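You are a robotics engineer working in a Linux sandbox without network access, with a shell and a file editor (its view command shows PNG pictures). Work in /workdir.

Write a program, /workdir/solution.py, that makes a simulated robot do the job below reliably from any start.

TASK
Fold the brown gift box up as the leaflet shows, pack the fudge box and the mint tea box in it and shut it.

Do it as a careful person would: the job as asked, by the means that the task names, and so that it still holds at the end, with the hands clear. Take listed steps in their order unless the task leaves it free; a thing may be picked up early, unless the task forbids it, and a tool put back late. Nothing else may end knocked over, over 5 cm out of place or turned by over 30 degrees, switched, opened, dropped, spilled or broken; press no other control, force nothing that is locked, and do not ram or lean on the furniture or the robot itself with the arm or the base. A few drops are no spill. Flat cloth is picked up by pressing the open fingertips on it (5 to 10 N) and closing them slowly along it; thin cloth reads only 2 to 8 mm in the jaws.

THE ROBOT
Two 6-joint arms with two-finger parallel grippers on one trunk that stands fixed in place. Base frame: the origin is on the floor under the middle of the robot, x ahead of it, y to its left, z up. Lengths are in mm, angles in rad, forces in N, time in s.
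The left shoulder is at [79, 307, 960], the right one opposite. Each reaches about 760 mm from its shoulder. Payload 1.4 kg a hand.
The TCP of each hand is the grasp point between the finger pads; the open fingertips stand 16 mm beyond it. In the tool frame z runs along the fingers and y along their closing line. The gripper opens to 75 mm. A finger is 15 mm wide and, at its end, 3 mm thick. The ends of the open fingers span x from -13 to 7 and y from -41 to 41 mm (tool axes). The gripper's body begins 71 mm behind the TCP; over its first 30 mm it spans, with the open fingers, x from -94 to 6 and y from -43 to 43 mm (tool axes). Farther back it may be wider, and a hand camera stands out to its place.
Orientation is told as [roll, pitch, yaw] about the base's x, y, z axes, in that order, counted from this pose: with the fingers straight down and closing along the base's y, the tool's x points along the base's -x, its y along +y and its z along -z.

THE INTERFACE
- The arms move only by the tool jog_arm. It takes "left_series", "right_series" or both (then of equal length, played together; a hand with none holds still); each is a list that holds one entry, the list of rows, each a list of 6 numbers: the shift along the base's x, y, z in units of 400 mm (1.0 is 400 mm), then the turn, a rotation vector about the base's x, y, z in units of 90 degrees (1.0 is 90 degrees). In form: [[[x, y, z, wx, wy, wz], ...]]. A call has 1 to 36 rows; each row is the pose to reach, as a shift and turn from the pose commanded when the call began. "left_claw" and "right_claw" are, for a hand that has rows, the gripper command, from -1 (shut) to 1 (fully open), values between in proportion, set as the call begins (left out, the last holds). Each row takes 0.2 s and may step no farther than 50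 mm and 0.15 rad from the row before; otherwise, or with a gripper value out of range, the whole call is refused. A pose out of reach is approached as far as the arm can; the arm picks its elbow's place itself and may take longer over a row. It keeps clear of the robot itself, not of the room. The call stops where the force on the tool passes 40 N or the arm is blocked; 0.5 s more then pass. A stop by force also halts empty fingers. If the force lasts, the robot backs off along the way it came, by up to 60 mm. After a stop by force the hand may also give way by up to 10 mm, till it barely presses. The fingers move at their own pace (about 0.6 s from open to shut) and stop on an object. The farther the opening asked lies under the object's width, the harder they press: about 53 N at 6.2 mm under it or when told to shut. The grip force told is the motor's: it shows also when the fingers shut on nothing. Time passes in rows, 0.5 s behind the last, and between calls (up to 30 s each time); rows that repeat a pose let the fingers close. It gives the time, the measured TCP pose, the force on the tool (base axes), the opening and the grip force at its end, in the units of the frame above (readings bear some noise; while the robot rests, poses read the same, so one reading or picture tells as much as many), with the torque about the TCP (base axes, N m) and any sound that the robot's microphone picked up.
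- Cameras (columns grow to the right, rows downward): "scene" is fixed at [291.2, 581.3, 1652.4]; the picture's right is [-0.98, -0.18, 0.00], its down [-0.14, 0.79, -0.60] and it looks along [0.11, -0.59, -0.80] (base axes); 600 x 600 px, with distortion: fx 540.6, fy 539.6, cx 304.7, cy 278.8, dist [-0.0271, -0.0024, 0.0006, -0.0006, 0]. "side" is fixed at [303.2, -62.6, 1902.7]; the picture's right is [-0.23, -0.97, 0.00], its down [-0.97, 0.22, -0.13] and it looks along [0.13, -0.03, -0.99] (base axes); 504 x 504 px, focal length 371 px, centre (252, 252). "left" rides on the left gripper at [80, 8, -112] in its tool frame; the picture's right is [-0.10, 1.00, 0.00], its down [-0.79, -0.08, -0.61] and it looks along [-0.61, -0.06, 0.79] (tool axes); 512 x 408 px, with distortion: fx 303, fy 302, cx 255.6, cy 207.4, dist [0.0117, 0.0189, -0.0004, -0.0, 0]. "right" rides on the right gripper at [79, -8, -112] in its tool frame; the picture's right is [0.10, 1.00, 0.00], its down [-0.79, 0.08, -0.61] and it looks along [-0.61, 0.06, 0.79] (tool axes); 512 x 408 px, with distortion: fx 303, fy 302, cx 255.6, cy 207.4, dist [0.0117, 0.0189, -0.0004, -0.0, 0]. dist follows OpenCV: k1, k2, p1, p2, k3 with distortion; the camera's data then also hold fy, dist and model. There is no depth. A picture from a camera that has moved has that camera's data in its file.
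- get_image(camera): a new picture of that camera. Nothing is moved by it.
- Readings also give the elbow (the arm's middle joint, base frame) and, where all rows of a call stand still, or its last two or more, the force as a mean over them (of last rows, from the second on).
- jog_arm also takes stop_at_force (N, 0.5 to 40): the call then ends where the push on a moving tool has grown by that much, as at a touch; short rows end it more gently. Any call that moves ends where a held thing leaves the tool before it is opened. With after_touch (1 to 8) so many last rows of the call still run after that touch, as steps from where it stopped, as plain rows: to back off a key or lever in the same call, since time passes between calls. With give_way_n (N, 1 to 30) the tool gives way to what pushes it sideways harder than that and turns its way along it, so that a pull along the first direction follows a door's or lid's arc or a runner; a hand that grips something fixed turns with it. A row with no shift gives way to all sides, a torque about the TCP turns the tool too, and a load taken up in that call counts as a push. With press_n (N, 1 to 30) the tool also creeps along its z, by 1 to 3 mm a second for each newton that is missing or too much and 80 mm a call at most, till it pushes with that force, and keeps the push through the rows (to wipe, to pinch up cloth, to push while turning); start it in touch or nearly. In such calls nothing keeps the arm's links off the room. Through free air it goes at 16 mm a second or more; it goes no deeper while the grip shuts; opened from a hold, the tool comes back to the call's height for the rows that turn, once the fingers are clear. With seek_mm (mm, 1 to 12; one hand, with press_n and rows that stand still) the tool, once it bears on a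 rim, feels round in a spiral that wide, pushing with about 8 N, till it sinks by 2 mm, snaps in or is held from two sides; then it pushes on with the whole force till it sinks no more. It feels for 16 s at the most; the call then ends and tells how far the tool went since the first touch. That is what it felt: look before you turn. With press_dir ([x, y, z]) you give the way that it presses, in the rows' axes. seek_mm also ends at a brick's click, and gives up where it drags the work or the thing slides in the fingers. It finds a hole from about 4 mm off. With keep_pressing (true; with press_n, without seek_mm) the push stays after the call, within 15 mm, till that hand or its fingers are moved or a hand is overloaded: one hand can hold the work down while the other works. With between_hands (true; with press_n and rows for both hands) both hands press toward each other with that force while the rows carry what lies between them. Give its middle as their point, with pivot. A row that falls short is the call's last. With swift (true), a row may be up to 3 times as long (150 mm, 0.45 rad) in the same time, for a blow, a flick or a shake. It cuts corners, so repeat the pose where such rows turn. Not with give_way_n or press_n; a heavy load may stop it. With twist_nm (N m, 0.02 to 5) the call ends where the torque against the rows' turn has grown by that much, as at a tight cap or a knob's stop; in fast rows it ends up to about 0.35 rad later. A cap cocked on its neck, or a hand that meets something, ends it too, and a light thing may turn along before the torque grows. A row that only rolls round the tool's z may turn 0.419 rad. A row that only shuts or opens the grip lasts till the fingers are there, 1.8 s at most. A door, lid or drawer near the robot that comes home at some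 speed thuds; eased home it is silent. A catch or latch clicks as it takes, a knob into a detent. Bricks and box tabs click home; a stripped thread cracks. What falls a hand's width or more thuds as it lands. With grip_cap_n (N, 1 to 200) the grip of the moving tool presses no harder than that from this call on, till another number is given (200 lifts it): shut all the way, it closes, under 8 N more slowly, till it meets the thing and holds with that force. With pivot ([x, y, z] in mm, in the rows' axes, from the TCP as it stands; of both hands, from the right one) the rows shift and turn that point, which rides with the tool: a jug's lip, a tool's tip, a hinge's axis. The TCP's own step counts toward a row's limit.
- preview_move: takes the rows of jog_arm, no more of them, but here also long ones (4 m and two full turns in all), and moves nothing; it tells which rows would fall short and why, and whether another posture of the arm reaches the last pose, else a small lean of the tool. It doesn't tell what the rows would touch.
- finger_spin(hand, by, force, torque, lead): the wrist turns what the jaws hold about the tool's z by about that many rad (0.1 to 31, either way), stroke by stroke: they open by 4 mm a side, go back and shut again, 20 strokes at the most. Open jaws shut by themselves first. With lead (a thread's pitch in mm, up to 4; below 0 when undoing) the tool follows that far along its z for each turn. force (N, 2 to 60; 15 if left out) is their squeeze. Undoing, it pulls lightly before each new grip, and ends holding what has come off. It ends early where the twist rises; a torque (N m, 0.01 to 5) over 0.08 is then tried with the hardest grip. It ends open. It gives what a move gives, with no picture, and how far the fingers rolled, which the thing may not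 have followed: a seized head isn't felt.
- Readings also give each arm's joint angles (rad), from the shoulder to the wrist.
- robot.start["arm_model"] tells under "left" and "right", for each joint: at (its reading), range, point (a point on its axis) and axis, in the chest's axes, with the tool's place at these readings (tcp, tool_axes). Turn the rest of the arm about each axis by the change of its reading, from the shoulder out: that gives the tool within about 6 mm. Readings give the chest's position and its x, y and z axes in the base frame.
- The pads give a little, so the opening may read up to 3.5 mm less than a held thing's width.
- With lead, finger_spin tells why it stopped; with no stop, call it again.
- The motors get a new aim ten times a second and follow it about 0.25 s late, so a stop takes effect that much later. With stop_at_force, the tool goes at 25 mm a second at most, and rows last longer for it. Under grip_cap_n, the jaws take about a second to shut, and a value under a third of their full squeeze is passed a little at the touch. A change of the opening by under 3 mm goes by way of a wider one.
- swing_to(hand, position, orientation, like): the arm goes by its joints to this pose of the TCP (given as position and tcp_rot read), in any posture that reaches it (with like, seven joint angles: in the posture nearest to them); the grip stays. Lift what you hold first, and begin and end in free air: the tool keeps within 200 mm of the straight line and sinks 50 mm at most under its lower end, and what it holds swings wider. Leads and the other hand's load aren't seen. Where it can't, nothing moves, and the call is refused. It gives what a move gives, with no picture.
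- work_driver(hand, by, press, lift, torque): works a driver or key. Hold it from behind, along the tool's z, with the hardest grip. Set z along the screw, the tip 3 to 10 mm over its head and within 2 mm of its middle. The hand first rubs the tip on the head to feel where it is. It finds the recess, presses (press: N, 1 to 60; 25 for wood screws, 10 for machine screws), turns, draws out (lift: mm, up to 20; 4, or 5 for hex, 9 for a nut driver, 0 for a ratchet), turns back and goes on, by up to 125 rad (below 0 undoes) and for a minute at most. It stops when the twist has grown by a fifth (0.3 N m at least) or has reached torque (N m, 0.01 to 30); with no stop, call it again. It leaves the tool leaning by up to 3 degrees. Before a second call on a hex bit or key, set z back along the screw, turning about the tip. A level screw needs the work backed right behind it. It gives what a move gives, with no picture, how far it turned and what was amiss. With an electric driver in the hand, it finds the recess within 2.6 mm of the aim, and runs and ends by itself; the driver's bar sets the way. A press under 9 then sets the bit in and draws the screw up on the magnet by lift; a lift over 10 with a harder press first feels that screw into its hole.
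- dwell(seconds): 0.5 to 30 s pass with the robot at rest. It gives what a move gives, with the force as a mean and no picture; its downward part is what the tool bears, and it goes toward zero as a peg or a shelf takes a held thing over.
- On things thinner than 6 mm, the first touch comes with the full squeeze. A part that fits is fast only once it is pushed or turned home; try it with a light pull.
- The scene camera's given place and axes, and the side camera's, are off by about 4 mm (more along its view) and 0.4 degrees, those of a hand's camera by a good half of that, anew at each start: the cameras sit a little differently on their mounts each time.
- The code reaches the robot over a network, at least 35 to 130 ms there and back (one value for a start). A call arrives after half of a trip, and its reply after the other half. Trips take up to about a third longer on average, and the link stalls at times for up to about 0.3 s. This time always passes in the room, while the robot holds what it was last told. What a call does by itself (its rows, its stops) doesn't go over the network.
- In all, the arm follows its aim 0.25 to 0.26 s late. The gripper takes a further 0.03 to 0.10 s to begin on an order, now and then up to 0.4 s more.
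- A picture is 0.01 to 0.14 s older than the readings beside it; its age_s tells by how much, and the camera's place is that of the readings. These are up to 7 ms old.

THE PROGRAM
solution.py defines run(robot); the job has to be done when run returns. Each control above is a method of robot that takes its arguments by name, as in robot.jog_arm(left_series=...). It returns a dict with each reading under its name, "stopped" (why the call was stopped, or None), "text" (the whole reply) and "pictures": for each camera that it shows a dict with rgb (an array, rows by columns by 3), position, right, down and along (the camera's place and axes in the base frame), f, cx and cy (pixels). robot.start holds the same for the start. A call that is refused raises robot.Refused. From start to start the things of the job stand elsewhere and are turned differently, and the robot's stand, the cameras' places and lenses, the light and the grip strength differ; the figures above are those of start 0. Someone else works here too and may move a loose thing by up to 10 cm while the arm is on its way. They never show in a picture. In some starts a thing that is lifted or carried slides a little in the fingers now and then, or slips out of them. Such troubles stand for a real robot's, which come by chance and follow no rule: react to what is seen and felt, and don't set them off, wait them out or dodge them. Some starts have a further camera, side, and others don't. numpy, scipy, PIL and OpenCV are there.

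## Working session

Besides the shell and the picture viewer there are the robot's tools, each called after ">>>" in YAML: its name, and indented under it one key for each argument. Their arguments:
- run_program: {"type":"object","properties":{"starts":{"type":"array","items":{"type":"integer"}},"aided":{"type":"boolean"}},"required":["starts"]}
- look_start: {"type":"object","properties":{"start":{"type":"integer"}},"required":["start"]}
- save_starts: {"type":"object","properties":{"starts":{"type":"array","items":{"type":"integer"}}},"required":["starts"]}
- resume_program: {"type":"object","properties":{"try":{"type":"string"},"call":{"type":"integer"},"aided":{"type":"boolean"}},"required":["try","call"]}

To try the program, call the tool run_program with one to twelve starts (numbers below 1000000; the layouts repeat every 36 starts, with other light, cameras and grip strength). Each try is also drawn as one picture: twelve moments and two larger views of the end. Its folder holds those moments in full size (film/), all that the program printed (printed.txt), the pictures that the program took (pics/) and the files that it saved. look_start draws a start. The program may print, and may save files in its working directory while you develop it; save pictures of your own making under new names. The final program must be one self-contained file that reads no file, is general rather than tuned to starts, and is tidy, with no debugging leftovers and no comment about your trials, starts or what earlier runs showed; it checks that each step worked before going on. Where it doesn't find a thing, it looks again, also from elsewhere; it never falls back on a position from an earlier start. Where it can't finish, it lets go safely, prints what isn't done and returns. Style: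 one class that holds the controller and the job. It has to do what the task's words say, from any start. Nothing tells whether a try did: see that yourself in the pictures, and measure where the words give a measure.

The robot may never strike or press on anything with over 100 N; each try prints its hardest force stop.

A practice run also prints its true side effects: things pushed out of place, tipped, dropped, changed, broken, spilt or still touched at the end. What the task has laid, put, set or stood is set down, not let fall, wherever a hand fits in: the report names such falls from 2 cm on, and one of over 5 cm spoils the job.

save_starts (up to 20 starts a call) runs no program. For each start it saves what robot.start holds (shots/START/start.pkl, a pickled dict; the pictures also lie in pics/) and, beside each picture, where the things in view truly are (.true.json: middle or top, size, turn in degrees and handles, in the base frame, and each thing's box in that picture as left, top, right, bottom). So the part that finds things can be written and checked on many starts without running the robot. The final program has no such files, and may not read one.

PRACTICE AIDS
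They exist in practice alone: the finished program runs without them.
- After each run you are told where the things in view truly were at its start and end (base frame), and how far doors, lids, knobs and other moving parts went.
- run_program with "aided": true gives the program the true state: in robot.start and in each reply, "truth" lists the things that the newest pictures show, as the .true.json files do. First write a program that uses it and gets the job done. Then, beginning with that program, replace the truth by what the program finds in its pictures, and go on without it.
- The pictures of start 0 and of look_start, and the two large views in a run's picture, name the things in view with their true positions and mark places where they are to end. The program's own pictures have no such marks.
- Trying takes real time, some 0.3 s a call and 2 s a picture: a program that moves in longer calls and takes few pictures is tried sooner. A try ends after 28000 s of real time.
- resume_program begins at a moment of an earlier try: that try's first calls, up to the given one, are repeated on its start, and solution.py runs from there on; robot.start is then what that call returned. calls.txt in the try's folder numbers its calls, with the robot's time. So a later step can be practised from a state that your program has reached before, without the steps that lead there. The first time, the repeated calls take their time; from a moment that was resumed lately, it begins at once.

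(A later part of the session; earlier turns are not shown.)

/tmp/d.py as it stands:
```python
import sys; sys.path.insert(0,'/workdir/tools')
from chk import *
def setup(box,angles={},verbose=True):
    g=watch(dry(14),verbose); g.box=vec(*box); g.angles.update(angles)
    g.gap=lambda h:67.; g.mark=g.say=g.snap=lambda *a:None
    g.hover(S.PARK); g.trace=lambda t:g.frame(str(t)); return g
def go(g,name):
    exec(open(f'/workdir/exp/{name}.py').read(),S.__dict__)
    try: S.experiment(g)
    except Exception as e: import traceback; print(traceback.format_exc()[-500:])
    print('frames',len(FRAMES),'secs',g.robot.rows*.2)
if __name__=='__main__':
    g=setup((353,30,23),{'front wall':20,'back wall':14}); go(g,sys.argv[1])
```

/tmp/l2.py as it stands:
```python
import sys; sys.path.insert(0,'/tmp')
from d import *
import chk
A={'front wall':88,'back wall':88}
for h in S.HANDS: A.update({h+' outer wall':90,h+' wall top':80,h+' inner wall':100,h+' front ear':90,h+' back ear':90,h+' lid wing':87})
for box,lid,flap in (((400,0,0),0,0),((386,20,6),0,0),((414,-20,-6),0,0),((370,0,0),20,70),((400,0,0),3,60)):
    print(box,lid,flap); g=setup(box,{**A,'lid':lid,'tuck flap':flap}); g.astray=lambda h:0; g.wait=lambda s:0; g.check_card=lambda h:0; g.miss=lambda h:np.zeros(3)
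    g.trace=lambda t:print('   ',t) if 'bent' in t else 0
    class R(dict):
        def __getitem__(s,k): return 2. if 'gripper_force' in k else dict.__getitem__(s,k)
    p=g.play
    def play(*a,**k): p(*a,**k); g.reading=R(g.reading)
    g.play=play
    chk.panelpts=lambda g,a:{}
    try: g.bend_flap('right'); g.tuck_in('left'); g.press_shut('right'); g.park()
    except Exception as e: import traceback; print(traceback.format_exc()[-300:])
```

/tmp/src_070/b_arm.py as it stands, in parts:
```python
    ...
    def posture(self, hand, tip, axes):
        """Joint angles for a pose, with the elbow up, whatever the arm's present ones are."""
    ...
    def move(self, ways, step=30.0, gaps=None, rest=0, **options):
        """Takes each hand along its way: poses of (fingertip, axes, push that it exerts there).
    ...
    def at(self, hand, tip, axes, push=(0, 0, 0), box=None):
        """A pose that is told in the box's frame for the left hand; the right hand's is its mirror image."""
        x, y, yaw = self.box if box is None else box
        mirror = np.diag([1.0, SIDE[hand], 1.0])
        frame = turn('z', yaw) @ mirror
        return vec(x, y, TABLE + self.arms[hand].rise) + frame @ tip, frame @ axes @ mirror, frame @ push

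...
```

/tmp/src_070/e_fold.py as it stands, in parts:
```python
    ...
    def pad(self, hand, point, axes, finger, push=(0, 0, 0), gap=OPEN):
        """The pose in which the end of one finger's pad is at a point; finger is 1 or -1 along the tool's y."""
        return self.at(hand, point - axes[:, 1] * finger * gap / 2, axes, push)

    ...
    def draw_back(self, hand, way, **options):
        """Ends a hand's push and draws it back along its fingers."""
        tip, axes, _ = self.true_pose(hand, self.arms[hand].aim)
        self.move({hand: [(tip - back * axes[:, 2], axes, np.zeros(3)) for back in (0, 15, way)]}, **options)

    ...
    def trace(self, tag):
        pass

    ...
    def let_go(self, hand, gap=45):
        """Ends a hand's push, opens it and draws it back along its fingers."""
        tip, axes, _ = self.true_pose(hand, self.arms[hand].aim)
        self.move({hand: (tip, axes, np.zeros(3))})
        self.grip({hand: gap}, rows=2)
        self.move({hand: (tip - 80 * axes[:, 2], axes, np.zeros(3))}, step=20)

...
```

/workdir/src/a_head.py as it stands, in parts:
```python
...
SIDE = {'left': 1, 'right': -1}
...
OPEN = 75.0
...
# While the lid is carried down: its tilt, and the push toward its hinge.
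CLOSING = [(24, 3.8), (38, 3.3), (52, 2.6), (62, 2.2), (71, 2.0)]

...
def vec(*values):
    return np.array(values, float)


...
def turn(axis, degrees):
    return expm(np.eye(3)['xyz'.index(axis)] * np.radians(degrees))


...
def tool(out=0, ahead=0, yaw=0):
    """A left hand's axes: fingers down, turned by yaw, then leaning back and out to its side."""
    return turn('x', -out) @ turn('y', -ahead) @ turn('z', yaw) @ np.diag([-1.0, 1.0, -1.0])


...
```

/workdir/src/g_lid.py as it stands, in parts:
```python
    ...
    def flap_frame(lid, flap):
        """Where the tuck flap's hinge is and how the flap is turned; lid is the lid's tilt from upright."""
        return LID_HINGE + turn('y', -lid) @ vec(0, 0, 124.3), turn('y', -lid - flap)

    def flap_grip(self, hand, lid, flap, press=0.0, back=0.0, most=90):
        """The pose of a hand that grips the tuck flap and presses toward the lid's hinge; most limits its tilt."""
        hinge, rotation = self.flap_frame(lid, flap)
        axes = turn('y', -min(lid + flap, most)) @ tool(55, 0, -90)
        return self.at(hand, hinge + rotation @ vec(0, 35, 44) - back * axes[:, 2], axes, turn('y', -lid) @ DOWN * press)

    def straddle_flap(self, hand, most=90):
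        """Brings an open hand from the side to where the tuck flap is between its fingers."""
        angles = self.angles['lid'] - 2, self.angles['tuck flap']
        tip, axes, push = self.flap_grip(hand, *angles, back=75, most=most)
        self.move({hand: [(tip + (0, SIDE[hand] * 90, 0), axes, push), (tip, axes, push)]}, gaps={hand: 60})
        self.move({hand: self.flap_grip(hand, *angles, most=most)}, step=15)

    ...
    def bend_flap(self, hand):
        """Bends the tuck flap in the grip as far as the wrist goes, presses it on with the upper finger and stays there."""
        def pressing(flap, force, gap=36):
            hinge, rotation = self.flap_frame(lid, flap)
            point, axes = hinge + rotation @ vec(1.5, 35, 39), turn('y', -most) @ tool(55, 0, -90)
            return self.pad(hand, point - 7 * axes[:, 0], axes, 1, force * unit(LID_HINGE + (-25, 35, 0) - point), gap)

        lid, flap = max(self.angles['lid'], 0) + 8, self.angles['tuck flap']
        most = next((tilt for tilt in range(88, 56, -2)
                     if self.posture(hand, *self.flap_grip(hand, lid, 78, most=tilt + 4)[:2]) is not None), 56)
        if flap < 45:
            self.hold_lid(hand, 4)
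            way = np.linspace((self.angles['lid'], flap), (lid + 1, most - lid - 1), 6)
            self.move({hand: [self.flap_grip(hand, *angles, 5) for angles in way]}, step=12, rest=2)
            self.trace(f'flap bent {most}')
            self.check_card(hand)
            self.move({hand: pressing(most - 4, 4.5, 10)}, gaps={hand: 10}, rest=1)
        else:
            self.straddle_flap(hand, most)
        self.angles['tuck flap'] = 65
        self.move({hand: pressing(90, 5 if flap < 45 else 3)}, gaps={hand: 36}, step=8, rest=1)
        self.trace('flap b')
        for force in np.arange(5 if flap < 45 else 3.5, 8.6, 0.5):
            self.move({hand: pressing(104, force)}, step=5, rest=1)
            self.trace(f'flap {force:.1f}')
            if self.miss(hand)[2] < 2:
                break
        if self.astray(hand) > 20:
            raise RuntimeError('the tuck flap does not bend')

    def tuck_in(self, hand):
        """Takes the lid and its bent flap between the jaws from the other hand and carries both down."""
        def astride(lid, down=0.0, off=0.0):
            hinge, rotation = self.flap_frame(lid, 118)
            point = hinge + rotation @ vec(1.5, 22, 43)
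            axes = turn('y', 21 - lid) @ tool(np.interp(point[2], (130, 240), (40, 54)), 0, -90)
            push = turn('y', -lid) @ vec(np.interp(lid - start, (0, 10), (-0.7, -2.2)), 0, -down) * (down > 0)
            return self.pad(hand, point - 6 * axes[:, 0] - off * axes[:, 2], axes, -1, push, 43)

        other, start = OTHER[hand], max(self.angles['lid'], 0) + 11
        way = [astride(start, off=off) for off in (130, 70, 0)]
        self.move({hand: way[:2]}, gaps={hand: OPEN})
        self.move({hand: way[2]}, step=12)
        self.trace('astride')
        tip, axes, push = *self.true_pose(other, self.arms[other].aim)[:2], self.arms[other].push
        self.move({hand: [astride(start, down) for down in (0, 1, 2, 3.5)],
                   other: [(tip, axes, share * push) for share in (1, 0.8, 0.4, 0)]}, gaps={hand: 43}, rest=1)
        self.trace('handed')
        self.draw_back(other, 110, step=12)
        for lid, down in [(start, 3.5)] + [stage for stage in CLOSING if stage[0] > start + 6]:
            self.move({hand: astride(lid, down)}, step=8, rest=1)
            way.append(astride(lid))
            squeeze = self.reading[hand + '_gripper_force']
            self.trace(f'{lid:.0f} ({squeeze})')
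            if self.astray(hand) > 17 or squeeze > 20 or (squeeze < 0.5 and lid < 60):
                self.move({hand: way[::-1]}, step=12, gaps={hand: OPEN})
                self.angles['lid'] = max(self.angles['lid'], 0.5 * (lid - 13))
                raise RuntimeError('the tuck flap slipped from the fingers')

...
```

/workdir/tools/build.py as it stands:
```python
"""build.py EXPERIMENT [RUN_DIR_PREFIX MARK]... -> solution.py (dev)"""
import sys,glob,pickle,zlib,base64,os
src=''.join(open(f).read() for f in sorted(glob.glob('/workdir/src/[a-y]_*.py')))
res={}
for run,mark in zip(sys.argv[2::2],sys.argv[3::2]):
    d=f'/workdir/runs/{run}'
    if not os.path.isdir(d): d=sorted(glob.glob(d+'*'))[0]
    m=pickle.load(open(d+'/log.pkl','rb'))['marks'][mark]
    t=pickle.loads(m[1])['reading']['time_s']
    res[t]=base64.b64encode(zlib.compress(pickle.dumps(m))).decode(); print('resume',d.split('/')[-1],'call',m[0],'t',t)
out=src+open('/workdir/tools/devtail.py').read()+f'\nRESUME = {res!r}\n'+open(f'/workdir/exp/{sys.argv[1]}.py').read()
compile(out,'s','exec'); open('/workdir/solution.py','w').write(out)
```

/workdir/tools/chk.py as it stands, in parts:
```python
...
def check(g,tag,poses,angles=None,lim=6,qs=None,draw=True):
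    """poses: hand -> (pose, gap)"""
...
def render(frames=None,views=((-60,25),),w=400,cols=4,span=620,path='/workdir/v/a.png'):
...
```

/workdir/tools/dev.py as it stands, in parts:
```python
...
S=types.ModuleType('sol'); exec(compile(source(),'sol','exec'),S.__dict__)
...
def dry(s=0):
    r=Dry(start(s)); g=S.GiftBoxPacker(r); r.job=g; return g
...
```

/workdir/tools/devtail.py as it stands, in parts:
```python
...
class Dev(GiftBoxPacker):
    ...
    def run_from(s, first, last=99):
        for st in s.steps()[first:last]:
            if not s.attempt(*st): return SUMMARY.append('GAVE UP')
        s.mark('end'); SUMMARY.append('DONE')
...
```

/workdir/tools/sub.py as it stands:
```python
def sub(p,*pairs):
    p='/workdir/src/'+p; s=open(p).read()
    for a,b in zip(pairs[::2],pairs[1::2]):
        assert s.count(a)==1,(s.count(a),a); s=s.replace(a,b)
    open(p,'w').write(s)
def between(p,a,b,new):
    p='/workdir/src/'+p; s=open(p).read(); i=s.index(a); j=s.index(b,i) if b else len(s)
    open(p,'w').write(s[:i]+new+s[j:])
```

```bash
cd /workdir && cat tools/sub.py && python3 - <<'EOF'
import sys; sys.path.insert(0,'tools')
from sub import *
sub('g_lid.py',
"""        tip, axes, push = self.flap_grip(hand, *angles, back=75, most=most)
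        self.move({hand: [(tip + (0, SIDE[hand] * 90, 0), axes, push), (tip, axes, push)]}, gaps={hand: 60})
""",
"""        self.move({hand: [self.at(hand, (20, 190, 240), tool(45, 20, -90)), self.flap_grip(hand, *angles, 0, 75, most)]},
                  gaps={hand: 60})
""",
"""        def pressing(flap, force, gap=36):
            hinge, rotation = self.flap_frame(lid, flap)
            point, axes = hinge + rotation @ vec(1.5, 35, 39), turn('y', -most) @ tool(55, 0, -90)
""",
"""        def pressing(flap, force, gap=36, tilt=None):
            hinge, rotation = self.flap_frame(lid, flap)
            point, axes = hinge + rotation @ vec(1.5, 35, 39), turn('y', -(tilt or most)) @ tool(55, 0, -90)
""",
"""        most = next((tilt for tilt in range(88, 56, -2)
                     if self.posture(hand, *self.flap_grip(hand, lid, 78, most=tilt + 4)[:2]) is not None), 56)
""",
"""        most = next((tilt - 2 for tilt in range(88, 50, -2) if self.posture(hand, *pressing(104, 0, tilt=tilt)[:2]) is not None), 48)
""")
EOF
python3 /tmp/l2.py 2>&1 | cut -c1-200 | tail -60
```

```text
def sub(p,*pairs):
    p='/workdir/src/'+p; s=open(p).read()
    for a,b in zip(pairs[::2],pairs[1::2]):
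        assert s.count(a)==1,(s.count(a),a); s=s.replace(a,b)
    open(p,'w').write(s)
def between(p,a,b,new):
    p='/workdir/src/'+p; s=open(p).read(); i=s.index(a); j=s.index(b,i) if b else len(s)
    open(p,'w').write(s[:i]+new+s[j:])
    try: g.bend_flap('right'); g.tuck_in('left'); g.press_shut('right'); g.park()
                               ~~~~~~~~~^^^^^^^^
  File "sol", line 1388, in tuck_in
  File "sol", line 853, in draw_back
  File "sol", line 251, in move
RuntimeError: the right arm cannot reach [ 354. -102.  916.]

(386, 20, 6) 0 0
call 1 hover<setup : joint 7 r4
call 2 play<straddle_flap : joint 7 r4
    flap bent 74
call 9 play<bend_flap : joint 7 r4
call 12 play<tuck_in : joint 7 r4
dule>
    try: g.bend_flap('right'); g.tuck_in('left'); g.press_shut('right'); g.park()
                               ~~~~~~~~~^^^^^^^^
  File "sol", line 1388, in tuck_in
  File "sol", line 853, in draw_back
  File "sol", line 251, in move
RuntimeError: the right arm cannot reach [346. -96. 916.]

(414, -20, -6) 0 0
call 1 hover<setup : joint 7 r4
    flap bent 72
call 9 play<bend_flap : joint 8 r4
:
  File "/tmp/l2.py", line 15, in <module>
    try: g.bend_flap('right'); g.tuck_in('left'); g.press_shut('right'); g.park()
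                               ~~~~~~~~~^^^^^^^^
  File "sol", line 1381, in tuck_in
  File "sol", line 251, in move
RuntimeError: the left arm cannot reach [453. 135. 982.]

(370, 0, 0) 20 70
call 1 hover<setup : joint 7 r4
call 2 play<straddle_flap : joint 3 r3
call 3 play<straddle_flap : joint 4 r3
call 4 play<bend_flap : joint 7 r3
call 5 play<bend_flap : joint 7 r3
call 8 play<tuck_in : joint 7 r3
dule>
    try: g.bend_flap('right'); g.tuck_in('left'); g.press_shut('right'); g.park()
                               ~~~~~~~~~^^^^^^^^
  File "sol", line 1388, in tuck_in
  File "sol", line 853, in draw_back
  File "sol", line 251, in move
RuntimeError: the right arm cannot reach [315. -63. 888.]

(400, 0, 0) 3 60
call 1 hover<setup : joint 7 r4
call 5 play<bend_flap : joint 7 r4
call 8 play<tuck_in : joint 7 r4
dule>
    try: g.bend_flap('right'); g.tuck_in('left'); g.press_shut('right'); g.park()
                               ~~~~~~~~~^^^^^^^^
  File "sol", line 1388, in tuck_in
  File "sol", line 853, in draw_back
  File "sol", line 251, in move
RuntimeError: the right arm cannot reach [355. -92. 911.]
```

```bash
cd /workdir && python3 - <<'EOF'
import sys; sys.path.insert(0,'tools')
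from sub import *
sub('g_lid.py',
"""        self.move({hand: [self.at(hand, (20, 190, 240), tool(45, 20, -90)), self.flap_grip(hand, *angles, 0, 75, most)]},
                  gaps={hand: 60})
""",
"""        self.move({hand: [self.beside_lid(hand), self.flap_grip(hand, *angles, 0, 75, most)]}, gaps={hand: 60})
""",
"""    def straddle_flap(self""",
"""    def beside_lid(self, hand):
        return self.at(hand, (20, 190, 240), tool(45, 20, -90))

    def straddle_flap(self""",
"""        way = [astride(start, off=off) for off in (130, 70, 0)]
""","""        way = [self.beside_lid(hand), astride(start, off=70), astride(start)]
""",
"""        self.draw_back(other, 110, step=12)
""","""        self.move({other: [(tip - back * axes[:, 2], turn('y', ease) @ axes, np.zeros(3)) for back, ease in ((25, 6), (120, 30))]},
                  step=12)
""")
EOF
python3 /tmp/l2.py 2>&1 | cut -c1-200 | tail -60
```

```text
(400, 0, 0) 0 0
call 1 hover<setup : joint 7 r4
    flap bent 72
(386, 20, 6) 0 0
call 1 hover<setup : joint 7 r4
call 2 play<straddle_flap : joint 7 r4
    flap bent 74
call 9 play<bend_flap : joint 7 r4
call 12 play<tuck_in : joint 7 r4
call 22 play<draw_back : joint 7 l3
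call 25 play<park : joint 7 l3
(414, -20, -6) 0 0
call 1 hover<setup : joint 7 r4
    flap bent 72
call 9 play<bend_flap : joint 8 r4
call 10 play<tuck_in : joint 6 l4
call 12 play<tuck_in : joint 8 r4
(370, 0, 0) 20 70
call 1 hover<setup : joint 7 r4
call 2 play<straddle_flap : joint 3 r3
call 3 play<straddle_flap : joint 4 r3
call 4 play<bend_flap : joint 7 r3
call 5 play<bend_flap : joint 7 r3
call 8 play<tuck_in : joint 7 r3
call 9 play<tuck_in : joint 4 r3
call 17 play<draw_back : joint 6 l3
call 20 play<park : joint 6 l3
(400, 0, 0) 3 60
call 1 hover<setup : joint 7 r4
call 5 play<bend_flap : joint 7 r4
call 8 play<tuck_in : joint 7 r4
```

```bash
cd /workdir && python3 tools/build.py lid 047_start14 wings
```

```text
resume 047_start14 call 421 t 707.9
```

>>> resume_program:
  try: "047_start14"
  call: 421
  aided: true

```text
start 14: the program ran to its end; ended at 826 s after 83 calls; force stops 0; side effects: none; picture: runs/072_start14/film.png
truly, at the start (base frame, mm): brown gift box middle [305.0, -44.0, 741.0], turned -75.0 degrees; fudge box middle [209.0, 333.0, 750.0], turned -4.0 degrees; brown gift box inside top [309.0, -43.0, 743.0], turned -75.0 degrees; mint tea box middle [247.0, -374.0, 750.0], turned 145.0 degrees; brown gift box left outer wall middle [268.0, 87.0, 741.0], turned to 0.0 degrees (shut 90.0, open 0.0); brown gift box left back ear middle [362.0, 105.0, 741.0], turned to 0.0 degrees (shut 90.0, open 0.0); brown gift box left wall top middle [259.0, 122.0, 741.0], turned to 0.0 degrees (shut 90.0, open 0.0); brown gift box left inner wall middle [249.0, 156.0, 741.0], turned to 0.0 degrees (shut 90.0, open 0.0); brown gift box back wall middle [398.0, -18.0, 741.0], turned to -0.0 degrees (shut 90.0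, open 0.0); brown gift box left front ear middle [179.0, 55.0, 741.0], turned to -0.0 degrees (shut 90.0, open 0.0); brown gift box left lid wing middle [459.0, 119.0, 741.0], turned to 0.0 degrees (shut 90.0, open 0.0); brown gift box right front ear middle [247.0, -193.0, 741.0], turned to -0.0 degrees (shut 90.0, open 0.0); brown gift box right outer wall middle [341.0, -175.0, 741.0], turned to 0.0 degrees (shut 90.0, open 0.0); brown gift box right wall top middle [351.0, -210.0, 741.0], turned to 0.0 degrees (shut 90.0, open 0.0); brown gift box front wall middle [212.0, -70.0, 741.0], turned to 0.0 degrees (shut 90.0, open 0.0); brown gift box lid middle [489.0, 7.0, 741.0], turned to -0.0 degrees (shut 90.0, open 0.0)
truly, at the end (base frame, mm): brown gift box middle [397.0, -13.0, 741.0], turned -90.0 degrees; fudge box middle [398.0, 31.0, 753.0], turned 0.0 degrees; brown gift box inside top [401.0, -13.0, 743.0], turned -90.0 degrees; mint tea box middle [404.0, -52.0, 753.0], turned 179.0 degrees; brown gift box right lid wing middle [435.0, -105.0, 870.0], turned to 89.7 degrees (shut 90.0, open 0.0); box leaflet middle [629.0, -363.0, 873.0], turned -96.0 degrees; brown gift box right wall top middle [397.0, -113.0, 807.0], turned to 79.0 degrees (shut 90.0, open 0.0); brown gift box left lid wing middle [436.0, 80.0, 870.0], turned to 86.4 degrees (shut 90.0, open 0.0); brown gift box right outer wall middle [397.0, -117.0, 774.0], turned to 89.7 degrees (shut 90.0, open 0.0); brown gift box right front ear middle [362.0, -113.0, 772.0], turned to 89.6 degrees (shut 90.0, open 0.0); brown gift box right inner wall middle [397.0, -109.0, 776.0], turned to 100.3 degrees (shut 90.0, open 0.0); brown gift box left wall top middle [398.0, 87.0, 807.0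], turned to 81.2 degrees (shut 90.0, open 0.0); brown gift box right back ear middle [431.0, -113.0, 772.0], turned to 89.6 degrees (shut 90.0, open 0.0); brown gift box left outer wall middle [398.0, 90.0, 774.0], turned to 89.6 degrees (shut 90.0, open 0.0); brown gift box left front ear middle [363.0, 87.0, 772.0], turned to 89.6 degrees (shut 90.0, open 0.0); brown gift box left inner wall middle [398.0, 83.0, 776.0], turned to 98.1 degrees (shut 90.0, open 0.0)
truly, parts that move: brown gift box left outer wall turns from 90 (shut) to 0 (open) degrees: 0 at the start, 0 to 89.6 on the way, 89.6 at the end; brown gift box left back ear turns from 90 (shut) to 0 (open) degrees: 0 at the start, 0 to 89.6 on the way, 89.6 at the end; brown gift box left wall top turns from 90 (shut) to 0 (open) degrees: 0 at the start, 0 to 81.6 on the way, 81.2 at the end; brown gift box left inner wall turns from 90 (shut) to 0 (open) degrees: 0 at the start, 0 to 98.1 on the way, 98.1 at the end; brown gift box back wall turns from 90 (shut) to 0 (open) degrees: -0 at the start, -0 to 91.2 on the way, 91.1 at the end; brown gift box left front ear turns from 90 (shut) to 0 (open) degrees: -0 at the start, -0 to 89.6 on the way, 89.6 at the end; brown gift box left lid wing turns from 90 (shut) to 0 (open) degrees: 0 at the start, 0 to 86.7 on the way, 86.4 at the end; brown gift box right front ear turns from 90 (shut) to 0 (open) degrees: -0 at the start, -0 to 89.6 on the way, 89.6 at the end
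[16 #445 tuck_in<shut_lid: the tuck flap slipped from the fingers] [16 #469 bend_flap<shut_lid: the tuck flap does not bend] [16 #500 bend_flap<shut_lid: the tuck flap does not bend] GAVE UP
```

```bash
cd /workdir && cut -c1-200 runs/072_start14/dev.txt | sed 's/\[ */[/g; s/  */ /g'
```

```text
== 16 call 424 t=711 bawa=88 Lliwi=87 Rliwi=90 box[396, -4, 741]-1/0
 tuck the flap in and shut the lid f[404, 40, 753]-1/0 m[407, -43, 753]178/0
#429 EST 0.45 [399.5 0.8 -1.6] d[1.5 -0.2 -0.3] | bawa=88 Lliwi=87 Rliwi=90 box[396, -4, 741]-1/0
#433 lid held R[70 33 233] e[-2 -2 -1] a0 F[-3 -1 4] g2.1 | bawa=88 Lliwi=87 Rliwi=90 tufl=2 box[396, -3, 742]-2/0
#434 flap bent 74 R[4 33 204] e[-1 -2 3] a1 F[0 1 7] g1.8 | bawa=88 Lliwi=87 li=11 Rliwi=90 tufl=66 box[393, -4, 741]0/0
#436 flap b R[1 34 170] e[1 3 1] a1 F[0 1 5] g36.8 | bawa=88 Lliwi=87 li=10 Rliwi=90 tufl=95 box[393, -4, 741]0/0
#437 flap 5.0 R[5 34 161] e[3 3 0] a1 F[-1 1 5] g36.8 | bawa=88 Lliwi=87 li=10 Rliwi=90 tufl=114 box[393, -4, 741]0/0
#439 astride L[26 18 163] e[-4 1 0] a1 F[0 0 1] g74.9 R[5 34 161] e[3 3 0] a1 F[-1 -1 5] g36.8 | bawa=88 Lliwi=87 li=10 Rliwi=90 tufl=114 box[393, -4, 741]0/0
#440 handed L[33 18 164] e[3 0 1] a1 F[-1 0 2] g43.5 R[-2 34 140] e[-4 3 -21] a4 F[0 0 -2] g36.4 | bawa=88 Lliwi=87 Rliwi=90 tufl=131 box[384, -6, 741]1/0
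#442 11 (2.4) L[29 19 161] e[-1 1 -2] a0 F[-1 1 2] g41.3 R[-65 131 181] e[-1 1 2] a1 F[0 -1 -1] g36.4 | bawa=88 Lliwi=87 li=2 Rliwi=90 tufl=133 box[384, -5, 741]1/0
#443 24 (2.3) L[6 22 144] e[-4 4 -9] a2 F[3 -1 2] g41.7 R[-65 131 182] e[-1 1 2] a1 F[0 -1 -1] g36.4 | bawa=91 Lliwi=87 li=2 Rliwi=90 tufl=139 box[370, -2, 741]1/0
#444 38 (22.6) L[-10 23 130] e[0 6 -5] a2 F[1 -1 4] g45.3 R[-65 131 182] e[0 1 3] a1 F[0 -1 -2] g36.4 | bawa=91 Lliwi=87 li=11 Rliwi=90 tufl=133 box[363, -1, 741]1/0
#445 FAIL tuck_in<shut_lid L[17 190 240] e[-3 0 0] a1 F[2 0 1] g74.9 R[-64 131 183] e[0 2 4] a1 F[0 -1 -2] g36.4 | bawa=91 Lliwi=87 Rliwi=90 tufl=64 box[378, 11, 741]-2/0
Trouble in the step "tuck the flap in and shut the lid": the tuck flap slipped from the fingers.
#459 EST 0.40 [389. 15.2 -2.9] d[-10.4 14.4 -1.3] | bawa=91 Lliwi=87 Rliwi=90 tufl=64 box[378, 11, 741]-2/0
#464 EST 0.50 [380.8 14.7 -2.4] d[-8.2 -0.5 0.5] li=5 tufl=50 | bawa=91 Lliwi=87 Rliwi=90 tufl=64 box[378, 11, 741]-2/0
#468 flap b R[-17 42 133] e[-6 11 -32] a7 F[0 0 2] g35.9 | bawa=91 Lliwi=86 Rliwi=90 tufl=81 box[378, 11, 741]-2/0
#469 flap 3.5 R[-14 41 122] e[-6 10 -34] a7 F[-1 0 1] g35.9 | bawa=91 Lliwi=86 Rliwi=90 tufl=80 box[378, 11, 741]-2/0
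#469 FAIL bend_flap<shut_lid L[-19 346 186] e[-3 1 -4] a1 F[0 -1 1] g74.9 R[-14 41 122] e[-6 10 -34] a7 F[-1 0 1] g35.9 | bawa=91 Lliwi=86 Rliwi=90 tufl=80 box[378, 11, 741]-2/0
Trouble in the step "tuck the flap in and shut the lid": the tuck flap does not bend.
#478 EST 0.51 [381.9 6.2 -1.9] d[1. -8.5 0.5] | bawa=91 Lliwi=86 Rliwi=90 tufl=64 box[380, 2, 741]-1/0
#482 held L[-68 46 34] e[-3 1 -1] a1 F[-2 0 10] g2.1 R[-22 331 189] e[-2 1 -1] a0 F[0 0 0] g74.9 | bawa=91 Lliwi=86 Rliwi=90 tufl=64 box[396, -4, 741]0/0
#490 EST 0.46 [397.9 -0.3 -0.7] d[-2.1 -0.3 -0.7] | bawa=91 Lliwi=86 Rliwi=90 tufl=79 box[396, -4, 741]0/0
#495 EST 0.55 [398.3 -0.1 -0.4] d[0.4 0.1 0.2] li=6 tufl=74 | bawa=91 Lliwi=86 Rliwi=90 tufl=79 box[396, -4, 741]0/0
#499 flap b R[-14 35 152] e[-2 4 -13] a3 F[0 0 3] g36.1 | bawa=91 Lliwi=86 li=6 Rliwi=90 tufl=114 box[396, -4, 741]0/0
#500 flap 3.5 R[-14 39 130] e[-5 8 -25] a5 F[-1 0 1] g36.1 | bawa=91 Lliwi=86 Rliwi=90 tufl=80 box[396, -4, 741]0/0
#500 FAIL bend_flap<shut_lid L[-25 346 187] e[-4 1 -3] a1 F[0 -1 1] g75.1 R[-14 39 130] e[-5 8 -25] a5 F[-1 0 1] g36.1 | bawa=91 Lliwi=86 Rliwi=90 tufl=80 box[396, -4, 741]0/0
Trouble in the step "tuck the flap in and shut the lid": the tuck flap does not bend.
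```

```bash
cd /workdir && cat > /tmp/l4.py <<'EOF'
import sys; sys.path.insert(0,'/tmp')
from d import *
import chk
A={'front wall':88,'back wall':88}
for h in S.HANDS: A.update({h+' outer wall':90,h+' wall top':80,h+' inner wall':100,h+' front ear':90,h+' back ear':90,h+' lid wing':88})
g=dry(14); g.box=vec(400,0,0); g.angles.update(A)
def pressing(lid,flap,most=74,gap=36,dz=0):
    hinge, rotation = g.flap_frame(lid, flap)
    point, axes = hinge + rotation @ vec(1.5, 35, 39)+(0,0,dz), turn('y', -most) @ tool(55, 0, -90)
    return g.pad('right', point - 7 * axes[:, 0], axes, 1, (0,0,0), gap)
def astride(lid):
    hinge, rotation = g.flap_frame(lid, 118)
    point = hinge + rotation @ vec(1.5, 22, 43)
    axes = turn('y', 21 - lid) @ tool(np.interp(point[2], (130, 240), (40, 54)), 0, -90)
    return g.pad('left', point - 6 * axes[:, 0], axes, -1, (0,0,0), 43)
check(g,'nominal',{'right':(pressing(8,104),36),'left':(astride(11),75)},{'lid':10,'tuck flap':114},lim=12)
check(g,'low',{'right':(pressing(8,104,dz=-21),36),'left':(astride(11),43)},{'lid':0,'tuck flap':131},lim=12)
render(views=((-90,5),(0,15),(-40,40)),w=520,cols=3,span=420)
EOF
python3 /tmp/l4.py
```

```text
nominal | r j4:5, l j4:36, r.tip-/tufl 6, l.tip+/li 10, l.tip-/tufl 7, ARMS tip-/tip- 39
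low | right UNREACHABLE, l j4:36, l.f+/li -1, l.f+/tufl -1, l.tip+/li 8, l.tip+/tufl -1
```

View /workdir/v/a.png

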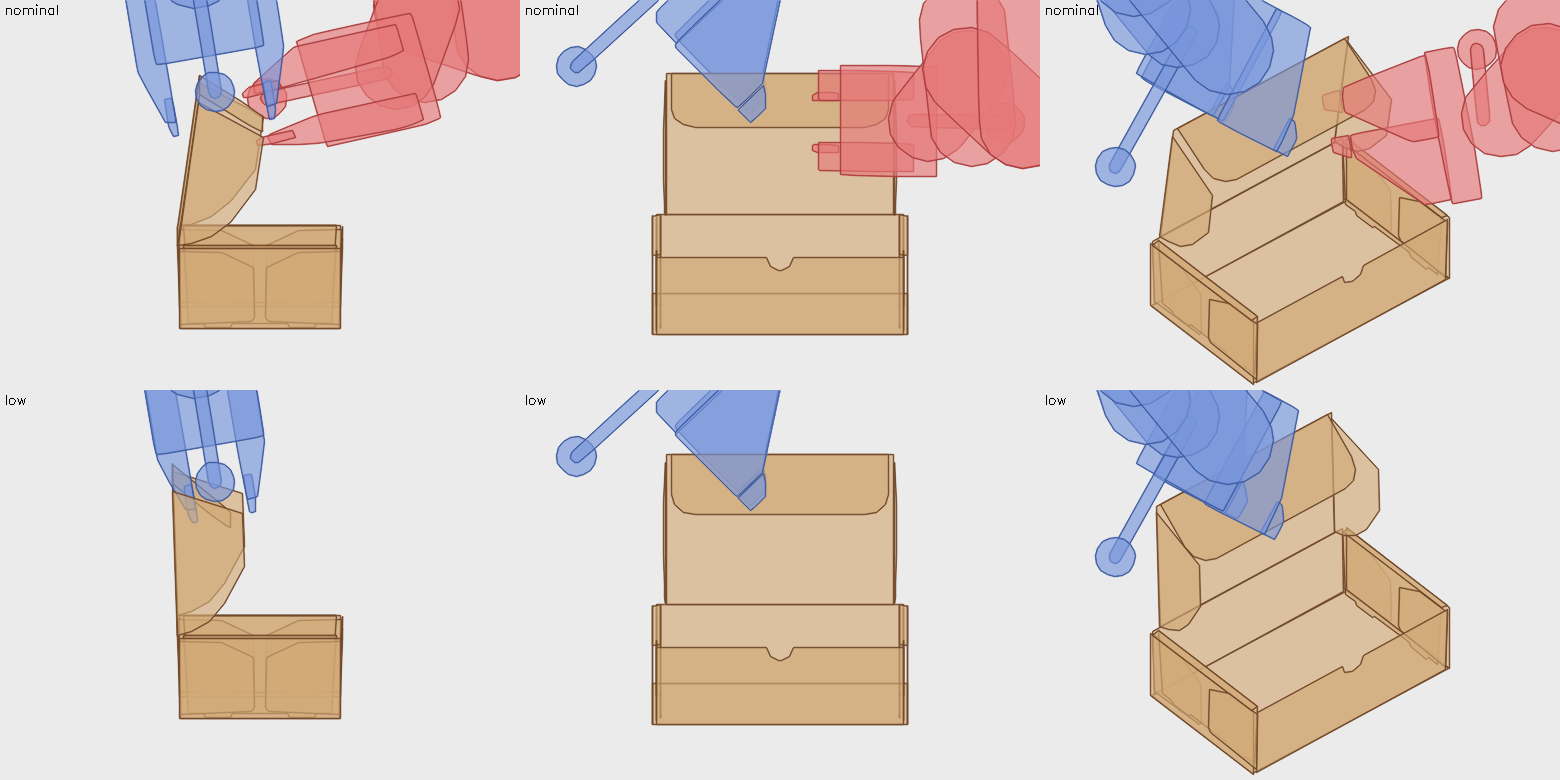

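```bash
cd /workdir && python3 - <<'EOF'
import sys; sys.path.insert(0,'tools')
from sub import *
between('g_lid.py',"        self.move({hand: [astride(start, down) for down in (0, 1, 2, 3.5)],","        self.move({other: [(tip - back",
"""        for down, share, gap in ((0, 0.7, OPEN), (0, 0.7, 43), (2, 0.35, 43), (4.5, 0, 43)):
            self.move({hand: astride(start, down), other: (tip, axes, share * push)}, gaps={hand: gap}, rest=1)
            self.trace('handed')
""")
sub('g_lid.py',"[(start, 3.5)]","[(start, 5)]", "max(self.angles['lid'], 0) + 11","max(self.angles['lid'], 0) + 9")
sub('a_head.py',"CLOSING = [(24, 3.8), (38, 3.3), (52, 2.6), (62, 2.2), (71, 2.0)]","CLOSING = [(22, 5.0), (37, 4.2), (52, 3.0), (62, 2.2), (71, 2.0)]")
EOF
cat > exp/lid.py <<'EOF'
def experiment(g):
    global MAX_FAILS
    MAX_FAILS = 1
    Dev.only = 'lid|tuck|back wall'; Dev.fine = 0
    g.angles.update({'lid': 0, 'tuck flap': 0})
    g.let_go('left')
    g.run_from(16)
EOF
cat > tools/log.sh <<'EOF'
#!/bin/bash
d=$(ls -d /workdir/runs/*_start* | sort | tail -1); [ -n "$1" ] && d=/workdir/runs/$1
cut -c1-${W:-210} $d/dev.txt | sed 's/\[ */[/g; s/  */ /g; s/Lliwi=[0-9]* //; s/Rliwi=[0-9]* //' | grep -E "${G:-.}"
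EOF
chmod +x tools/log.sh; python3 tools/build.py lid 047_start14 wings
```

```text
resume 047_start14 call 421 t 707.9
```

>>> resume_program:
  try: "047_start14"
  call: 421
  aided: true

```text
start 14: the program ran to its end; ended at 797 s after 57 calls; force stops 0; side effects: none; picture: runs/073_start14/film.png
truly, at the start (base frame, mm): brown gift box middle [305.0, -44.0, 741.0], turned -75.0 degrees; fudge box middle [209.0, 333.0, 750.0], turned -4.0 degrees; brown gift box inside top [309.0, -43.0, 743.0], turned -75.0 degrees; mint tea box middle [247.0, -374.0, 750.0], turned 145.0 degrees; brown gift box left outer wall middle [268.0, 87.0, 741.0], turned to 0.0 degrees (shut 90.0, open 0.0); brown gift box left back ear middle [362.0, 105.0, 741.0], turned to 0.0 degrees (shut 90.0, open 0.0); brown gift box left wall top middle [259.0, 122.0, 741.0], turned to 0.0 degrees (shut 90.0, open 0.0); brown gift box left inner wall middle [249.0, 156.0, 741.0], turned to 0.0 degrees (shut 90.0, open 0.0); brown gift box back wall middle [398.0, -18.0, 741.0], turned to -0.0 degrees (shut 90.0, open 0.0); brown gift box left front ear middle [179.0, 55.0, 741.0], turned to -0.0 degrees (shut 90.0, open 0.0); brown gift box left lid wing middle [459.0, 119.0, 741.0], turned to 0.0 degrees (shut 90.0, open 0.0); brown gift box right front ear middle [247.0, -193.0, 741.0], turned to -0.0 degrees (shut 90.0, open 0.0); brown gift box right outer wall middle [341.0, -175.0, 741.0], turned to 0.0 degrees (shut 90.0, open 0.0); brown gift box right wall top middle [351.0, -210.0, 741.0], turned to 0.0 degrees (shut 90.0, open 0.0); brown gift box front wall middle [212.0, -70.0, 741.0], turned to 0.0 degrees (shut 90.0, open 0.0); brown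 gift box lid middle [489.0, 7.0, 741.0], turned to -0.0 degrees (shut 90.0, open 0.0)
truly, at the end (base frame, mm): brown gift box middle [349.0, 334.0, 741.0], turned -78.0 degrees; fudge box middle [345.0, 377.0, 753.0], turned 13.0 degrees; brown gift box inside top [353.0, 334.0, 743.0], turned -78.0 degrees; mint tea box middle [367.0, 297.0, 753.0], turned -169.0 degrees; brown gift box tuck flap middle [359.0, 336.0, 928.0], turned to 81.1 degrees (shut 90.0, open 0.0); brown gift box lid middle [399.0, 344.0, 868.0], turned to 10.5 degrees (shut 90.0, open 0.0); brown gift box right lid wing middle [394.0, 249.0, 864.0], turned to 89.6 degrees (shut 90.0, open 0.0); brown gift box left lid wing middle [356.0, 431.0, 864.0], turned to 86.4 degrees (shut 90.0, open 0.0); brown gift box right wall top middle [370.0, 236.0, 807.0], turned to 78.8 degrees (shut 90.0, open 0.0); brown gift box front wall middle [286.0, 320.0, 774.0], turned to 90.0 degrees (shut 90.0, open 0.0); brown gift box left wall top middle [328.0, 432.0, 807.0], turned to 81.1 degrees (shut 90.0, open 0.0); brown gift box right inner wall middle [369.0, 239.0, 776.0], turned to 100.5 degrees (shut 90.0, open 0.0); brown gift box right outer wall middle [370.0, 232.0, 774.0], turned to 89.7 degrees (shut 90.0, open 0.0); brown gift box back wall middle [411.0, 347.0, 774.0], turned to 90.7 degrees (shut 90.0, open 0.0); brown gift box left inner wall middle [329.0, 428.0, 776.0], turned to 98.1 degrees (shut 90.0, open 0.0); brown gift box left outer wall middle [328.0, 435.0, 774.0], turned to 89.6 degrees (shut 90.0, open 0.0)
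truly, parts that move: brown gift box left outer wall turns from 90 (shut) to 0 (open) degrees: 0 at the start, 0 to 89.6 on the way, 89.6 at the end; brown gift box left back ear turns from 90 (shut) to 0 (open) degrees: 0 at the start, 0 to 0 on the way, 0 at the end; brown gift box left wall top turns from 90 (shut) to 0 (open) degrees: 0 at the start, 0 to 81.6 on the way, 81.1 at the end; brown gift box left inner wall turns from 90 (shut) to 0 (open) degrees: 0 at the start, 0 to 98.1 on the way, 98.1 at the end; brown gift box back wall turns from 90 (shut) to 0 (open) degrees: -0 at the start, -0 to 91.2 on the way, 90.7 at the end; brown gift box left front ear turns from 90 (shut) to 0 (open) degrees: -0 at the start, -0 to -0 on the way, -0 at the end; brown gift box left lid wing turns from 90 (shut) to 0 (open) degrees: 0 at the start, 0 to 88.2 on the way, 86.4 at the end; brown gift box right front ear turns from 90 (shut) to 0 (open) degrees: -0 at the start, -0 to 89.6 on the way, 89.6 at the end
[16 #478 survey<confirm<shut_lid: the gift box is not to be seen] DIED SystemError('enough')
```

```bash
cd /workdir && tools/log.sh
```

```text
== 16 call 424 t=711 bawa=88 box[396, -4, 741]-1/0
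 tuck the flap in and shut the lid f[404, 40, 753]-1/0 m[407, -43, 753]178/0
#429 EST 0.45 [399.5 0.8 -1.6] d[1.5 -0.2 -0.3] | bawa=88 box[396, -4, 741]-1/0
#433 lid held R[70 34 232] e[-2 -1 -3] a1 F[-3 -1 3] g2.0 | bawa=88 box[395, -3, 741]-1/0
#434 flap bent 74 R[4 34 204] e[0 -1 3] a1 F[1 1 7] g2.0 | bawa=88 li=11 tufl=65 box[394, -4, 741]0/0
#436 flap b R[2 33 174] e[2 2 4] a2 F[0 1 5] g35.8 | bawa=88 li=10 tufl=89 box[394, -4, 741]0/0
#437 flap 5.0 R[6 34 164] e[4 2 3] a2 F[-3 0 6] g35.8 | bawa=88 li=10 tufl=111 box[394, -4, 741]0/0
#438 flap 5.5 R[4 33 162] e[2 2 2] a1 F[0 1 3] g35.8 | bawa=88 li=11 tufl=113 box[394, -4, 741]0/0
#440 astride L[30 18 166] e[-4 0 2] a0 F[1 0 1] g75.0 R[4 33 161] e[2 2 1] a1 F[1 0 3] g35.8 | bawa=88 li=11 tufl=115 box[394, -4, 741]0/0
#441 handed L[33 18 164] e[0 0 0] a0 F[-4 1 -1] g75.0 R[4 34 160] e[2 3 0] a1 F[0 1 4] g35.8 | bawa=88 li=11 tufl=115 box[394, -4, 741]0/0
#442 handed L[34 17 166] e[1 -1 2] a0 F[-4 1 -1] g42.8 R[1 34 148] e[-1 3 -12] a3 F[0 0 2] g35.8 | bawa=88 li=5 tufl=126 box[393, -4, 741]0/0
#443 handed L[34 17 166] e[0 -1 2] a0 F[2 -1 5] g43.2 R[0 35 147] e[-1 3 -14] a3 F[0 0 -2] g35.5 | bawa=88 li=6 tufl=125 box[393, -4, 741]0/0
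#444 handed L[33 17 164] e[0 0 0] a0 F[0 -1 3] g43.1 R[1 32 155] e[-1 1 -5] a1 F[0 0 -1] g35.5 | bawa=88 li=7 tufl=127 box[393, -4, 741]0/0
#446 9 (0.6) L[33 18 164] e[0 0 0] a0 F[-2 0 4] g42.6 R[-64 130 182] e[0 0 2] a1 F[0 -1 -2] g35.5 | bawa=88 li=7 tufl=127 box[393, -4, 741]0/0
#447 22 (1.3) L[8 20 146] e[-4 3 -9] a2 F[3 -2 4] g43.3 R[-65 129 182] e[0 0 2] a1 F[0 -1 -1] g35.5 | bawa=91 li=15 tufl=136 box[388, -1, 741]0/0
#448 37 (1.9) L[-4 23 133] e[4 5 -4] a2 F[3 0 3] g42.7 R[-64 129 183] e[0 0 3] a1 F[0 -1 -2] g35.5 | bawa=91 li=12 tufl=137 box[368, 1, 741]-1/0
#449 52 (3.0) L[-20 23 119] e[4 5 3] a2 F[-2 2 6] g43.2 R[-64 129 183] e[0 0 3] a1 F[0 -1 -2] g35.5 | bawa=91 li=28 tufl=137 box[367, 1, 741]-1/0
#450 62 (3.7) L[-25 19 106] e[6 1 7] a2 F[-1 1 6] g43.5 R[-64 129 183] e[0 0 3] a1 F[-1 -1 -2] g35.5 | bawa=91 li=41 tufl=136 box[373, -3, 741]-3/0
#451 71 (5.0) L[-28 17 94] e[7 0 10] a3 F[-1 1 5] g43.6 R[-64 129 183] e[1 0 4] a1 F[0 -1 -2] g35.5 | bawa=91 li=51 tufl=135 box[376, -4, 741]-3/0
#453 taken L[-29 17 93] e[6 0 9] a3 F[-1 0 4] g44.1 R[-7 47 106] e[21 -4 8] a5 F[2 -1 4] g0.1 | bawa=91 li=52 tufl=135 box[376, -4, 741]-3/0
#454 let go L[-78 61 116] e[-2 -1 -1] a1 F[2 -1 -3] g49.5 R[-27 56 91] e[2 5 -7] a2 F[-1 0 1] g0.1 | bawa=91 li=38 tufl=128 box[330, 38, 748]-6/6
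#455 shut L[-80 64 113] e[-4 1 -5] a1 F[2 -3 -3] g49.5 R[-39 57 74] e[-5 6 3] a2 F[-1 3 16] g0.1 | bawa=91 li=38 tufl=132 box[313, 43, 741]-5/0
#464 EST 0.03 [448.8 49. -1. ] d[49.3 48.2 0.6] | bawa=91 tufl=125 box[344, 336, 784]12/12
#468 EST 0.11 [373.4 320.2 25.3] d[-26.2 319.4 26.9] | bawa=91 tufl=125 box[345, 336, 783]12/12
#473 EST 0.00 [631.5 -263.2 2.4] d[232. -264. 4.] | bawa=91 li=10 tufl=81 box[349, 334, 741]12/0
#478 EST 0.00 [663.5 -279.2 44.4] d[264. -280. 46.] | bawa=91 li=10 tufl=81 box[349, 334, 741]12/0
#478 FAIL survey<confirm<shut_lid L[-108 297 263] e[0 0 3] a1 F[2 0 1] g74.7 R[-92 304 261] e[-1 0 1] a0 F[2 1 1] g75.0 | bawa=91 li=10 tufl=81 box[349, 334, 741]12/0
py", line 1732, in run
 try: experiment(g)
 ~~~~~~~~~~^^^
 File "solution.py", line 1745, in experiment
 g.run_from(16)
 ~~~~~~~~~~^^^^
 File "solution.py", line 1719, in run_from
 if not s.attempt(*st): return SUMMARY.append('GAVE UP')
 ~~~~~~~~~^^^^^
 File "solution.py", line 1715, in attempt
 return GiftBoxPacker.attempt(s, what, logged, *a)
 ~~~~~~~~~~~~~~~~~~~~~^^^^^^^^^^^^^^^^^^^^^
 File "solution.py", line 1646, in attempt
 step(*arguments)
 ~~~~^^^^^^^^^^^^
 File "solution.py", line 1712, in logged
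 if s.fails >= MAX_FAILS: raise SystemError('enough')
 ^^^^^^^^^^^^^^^^^^^^^^^^^^^
SystemError: enough
#478 died L[-108 297 263] e[0 0 3] a1 F[2 0 1] g74.7 R[-92 304 261] e[-1 0 1] a0 F[2 1 1] g75.0 | bawa=91 li=10 tufl=81 box[349, 334, 741]12/0
```

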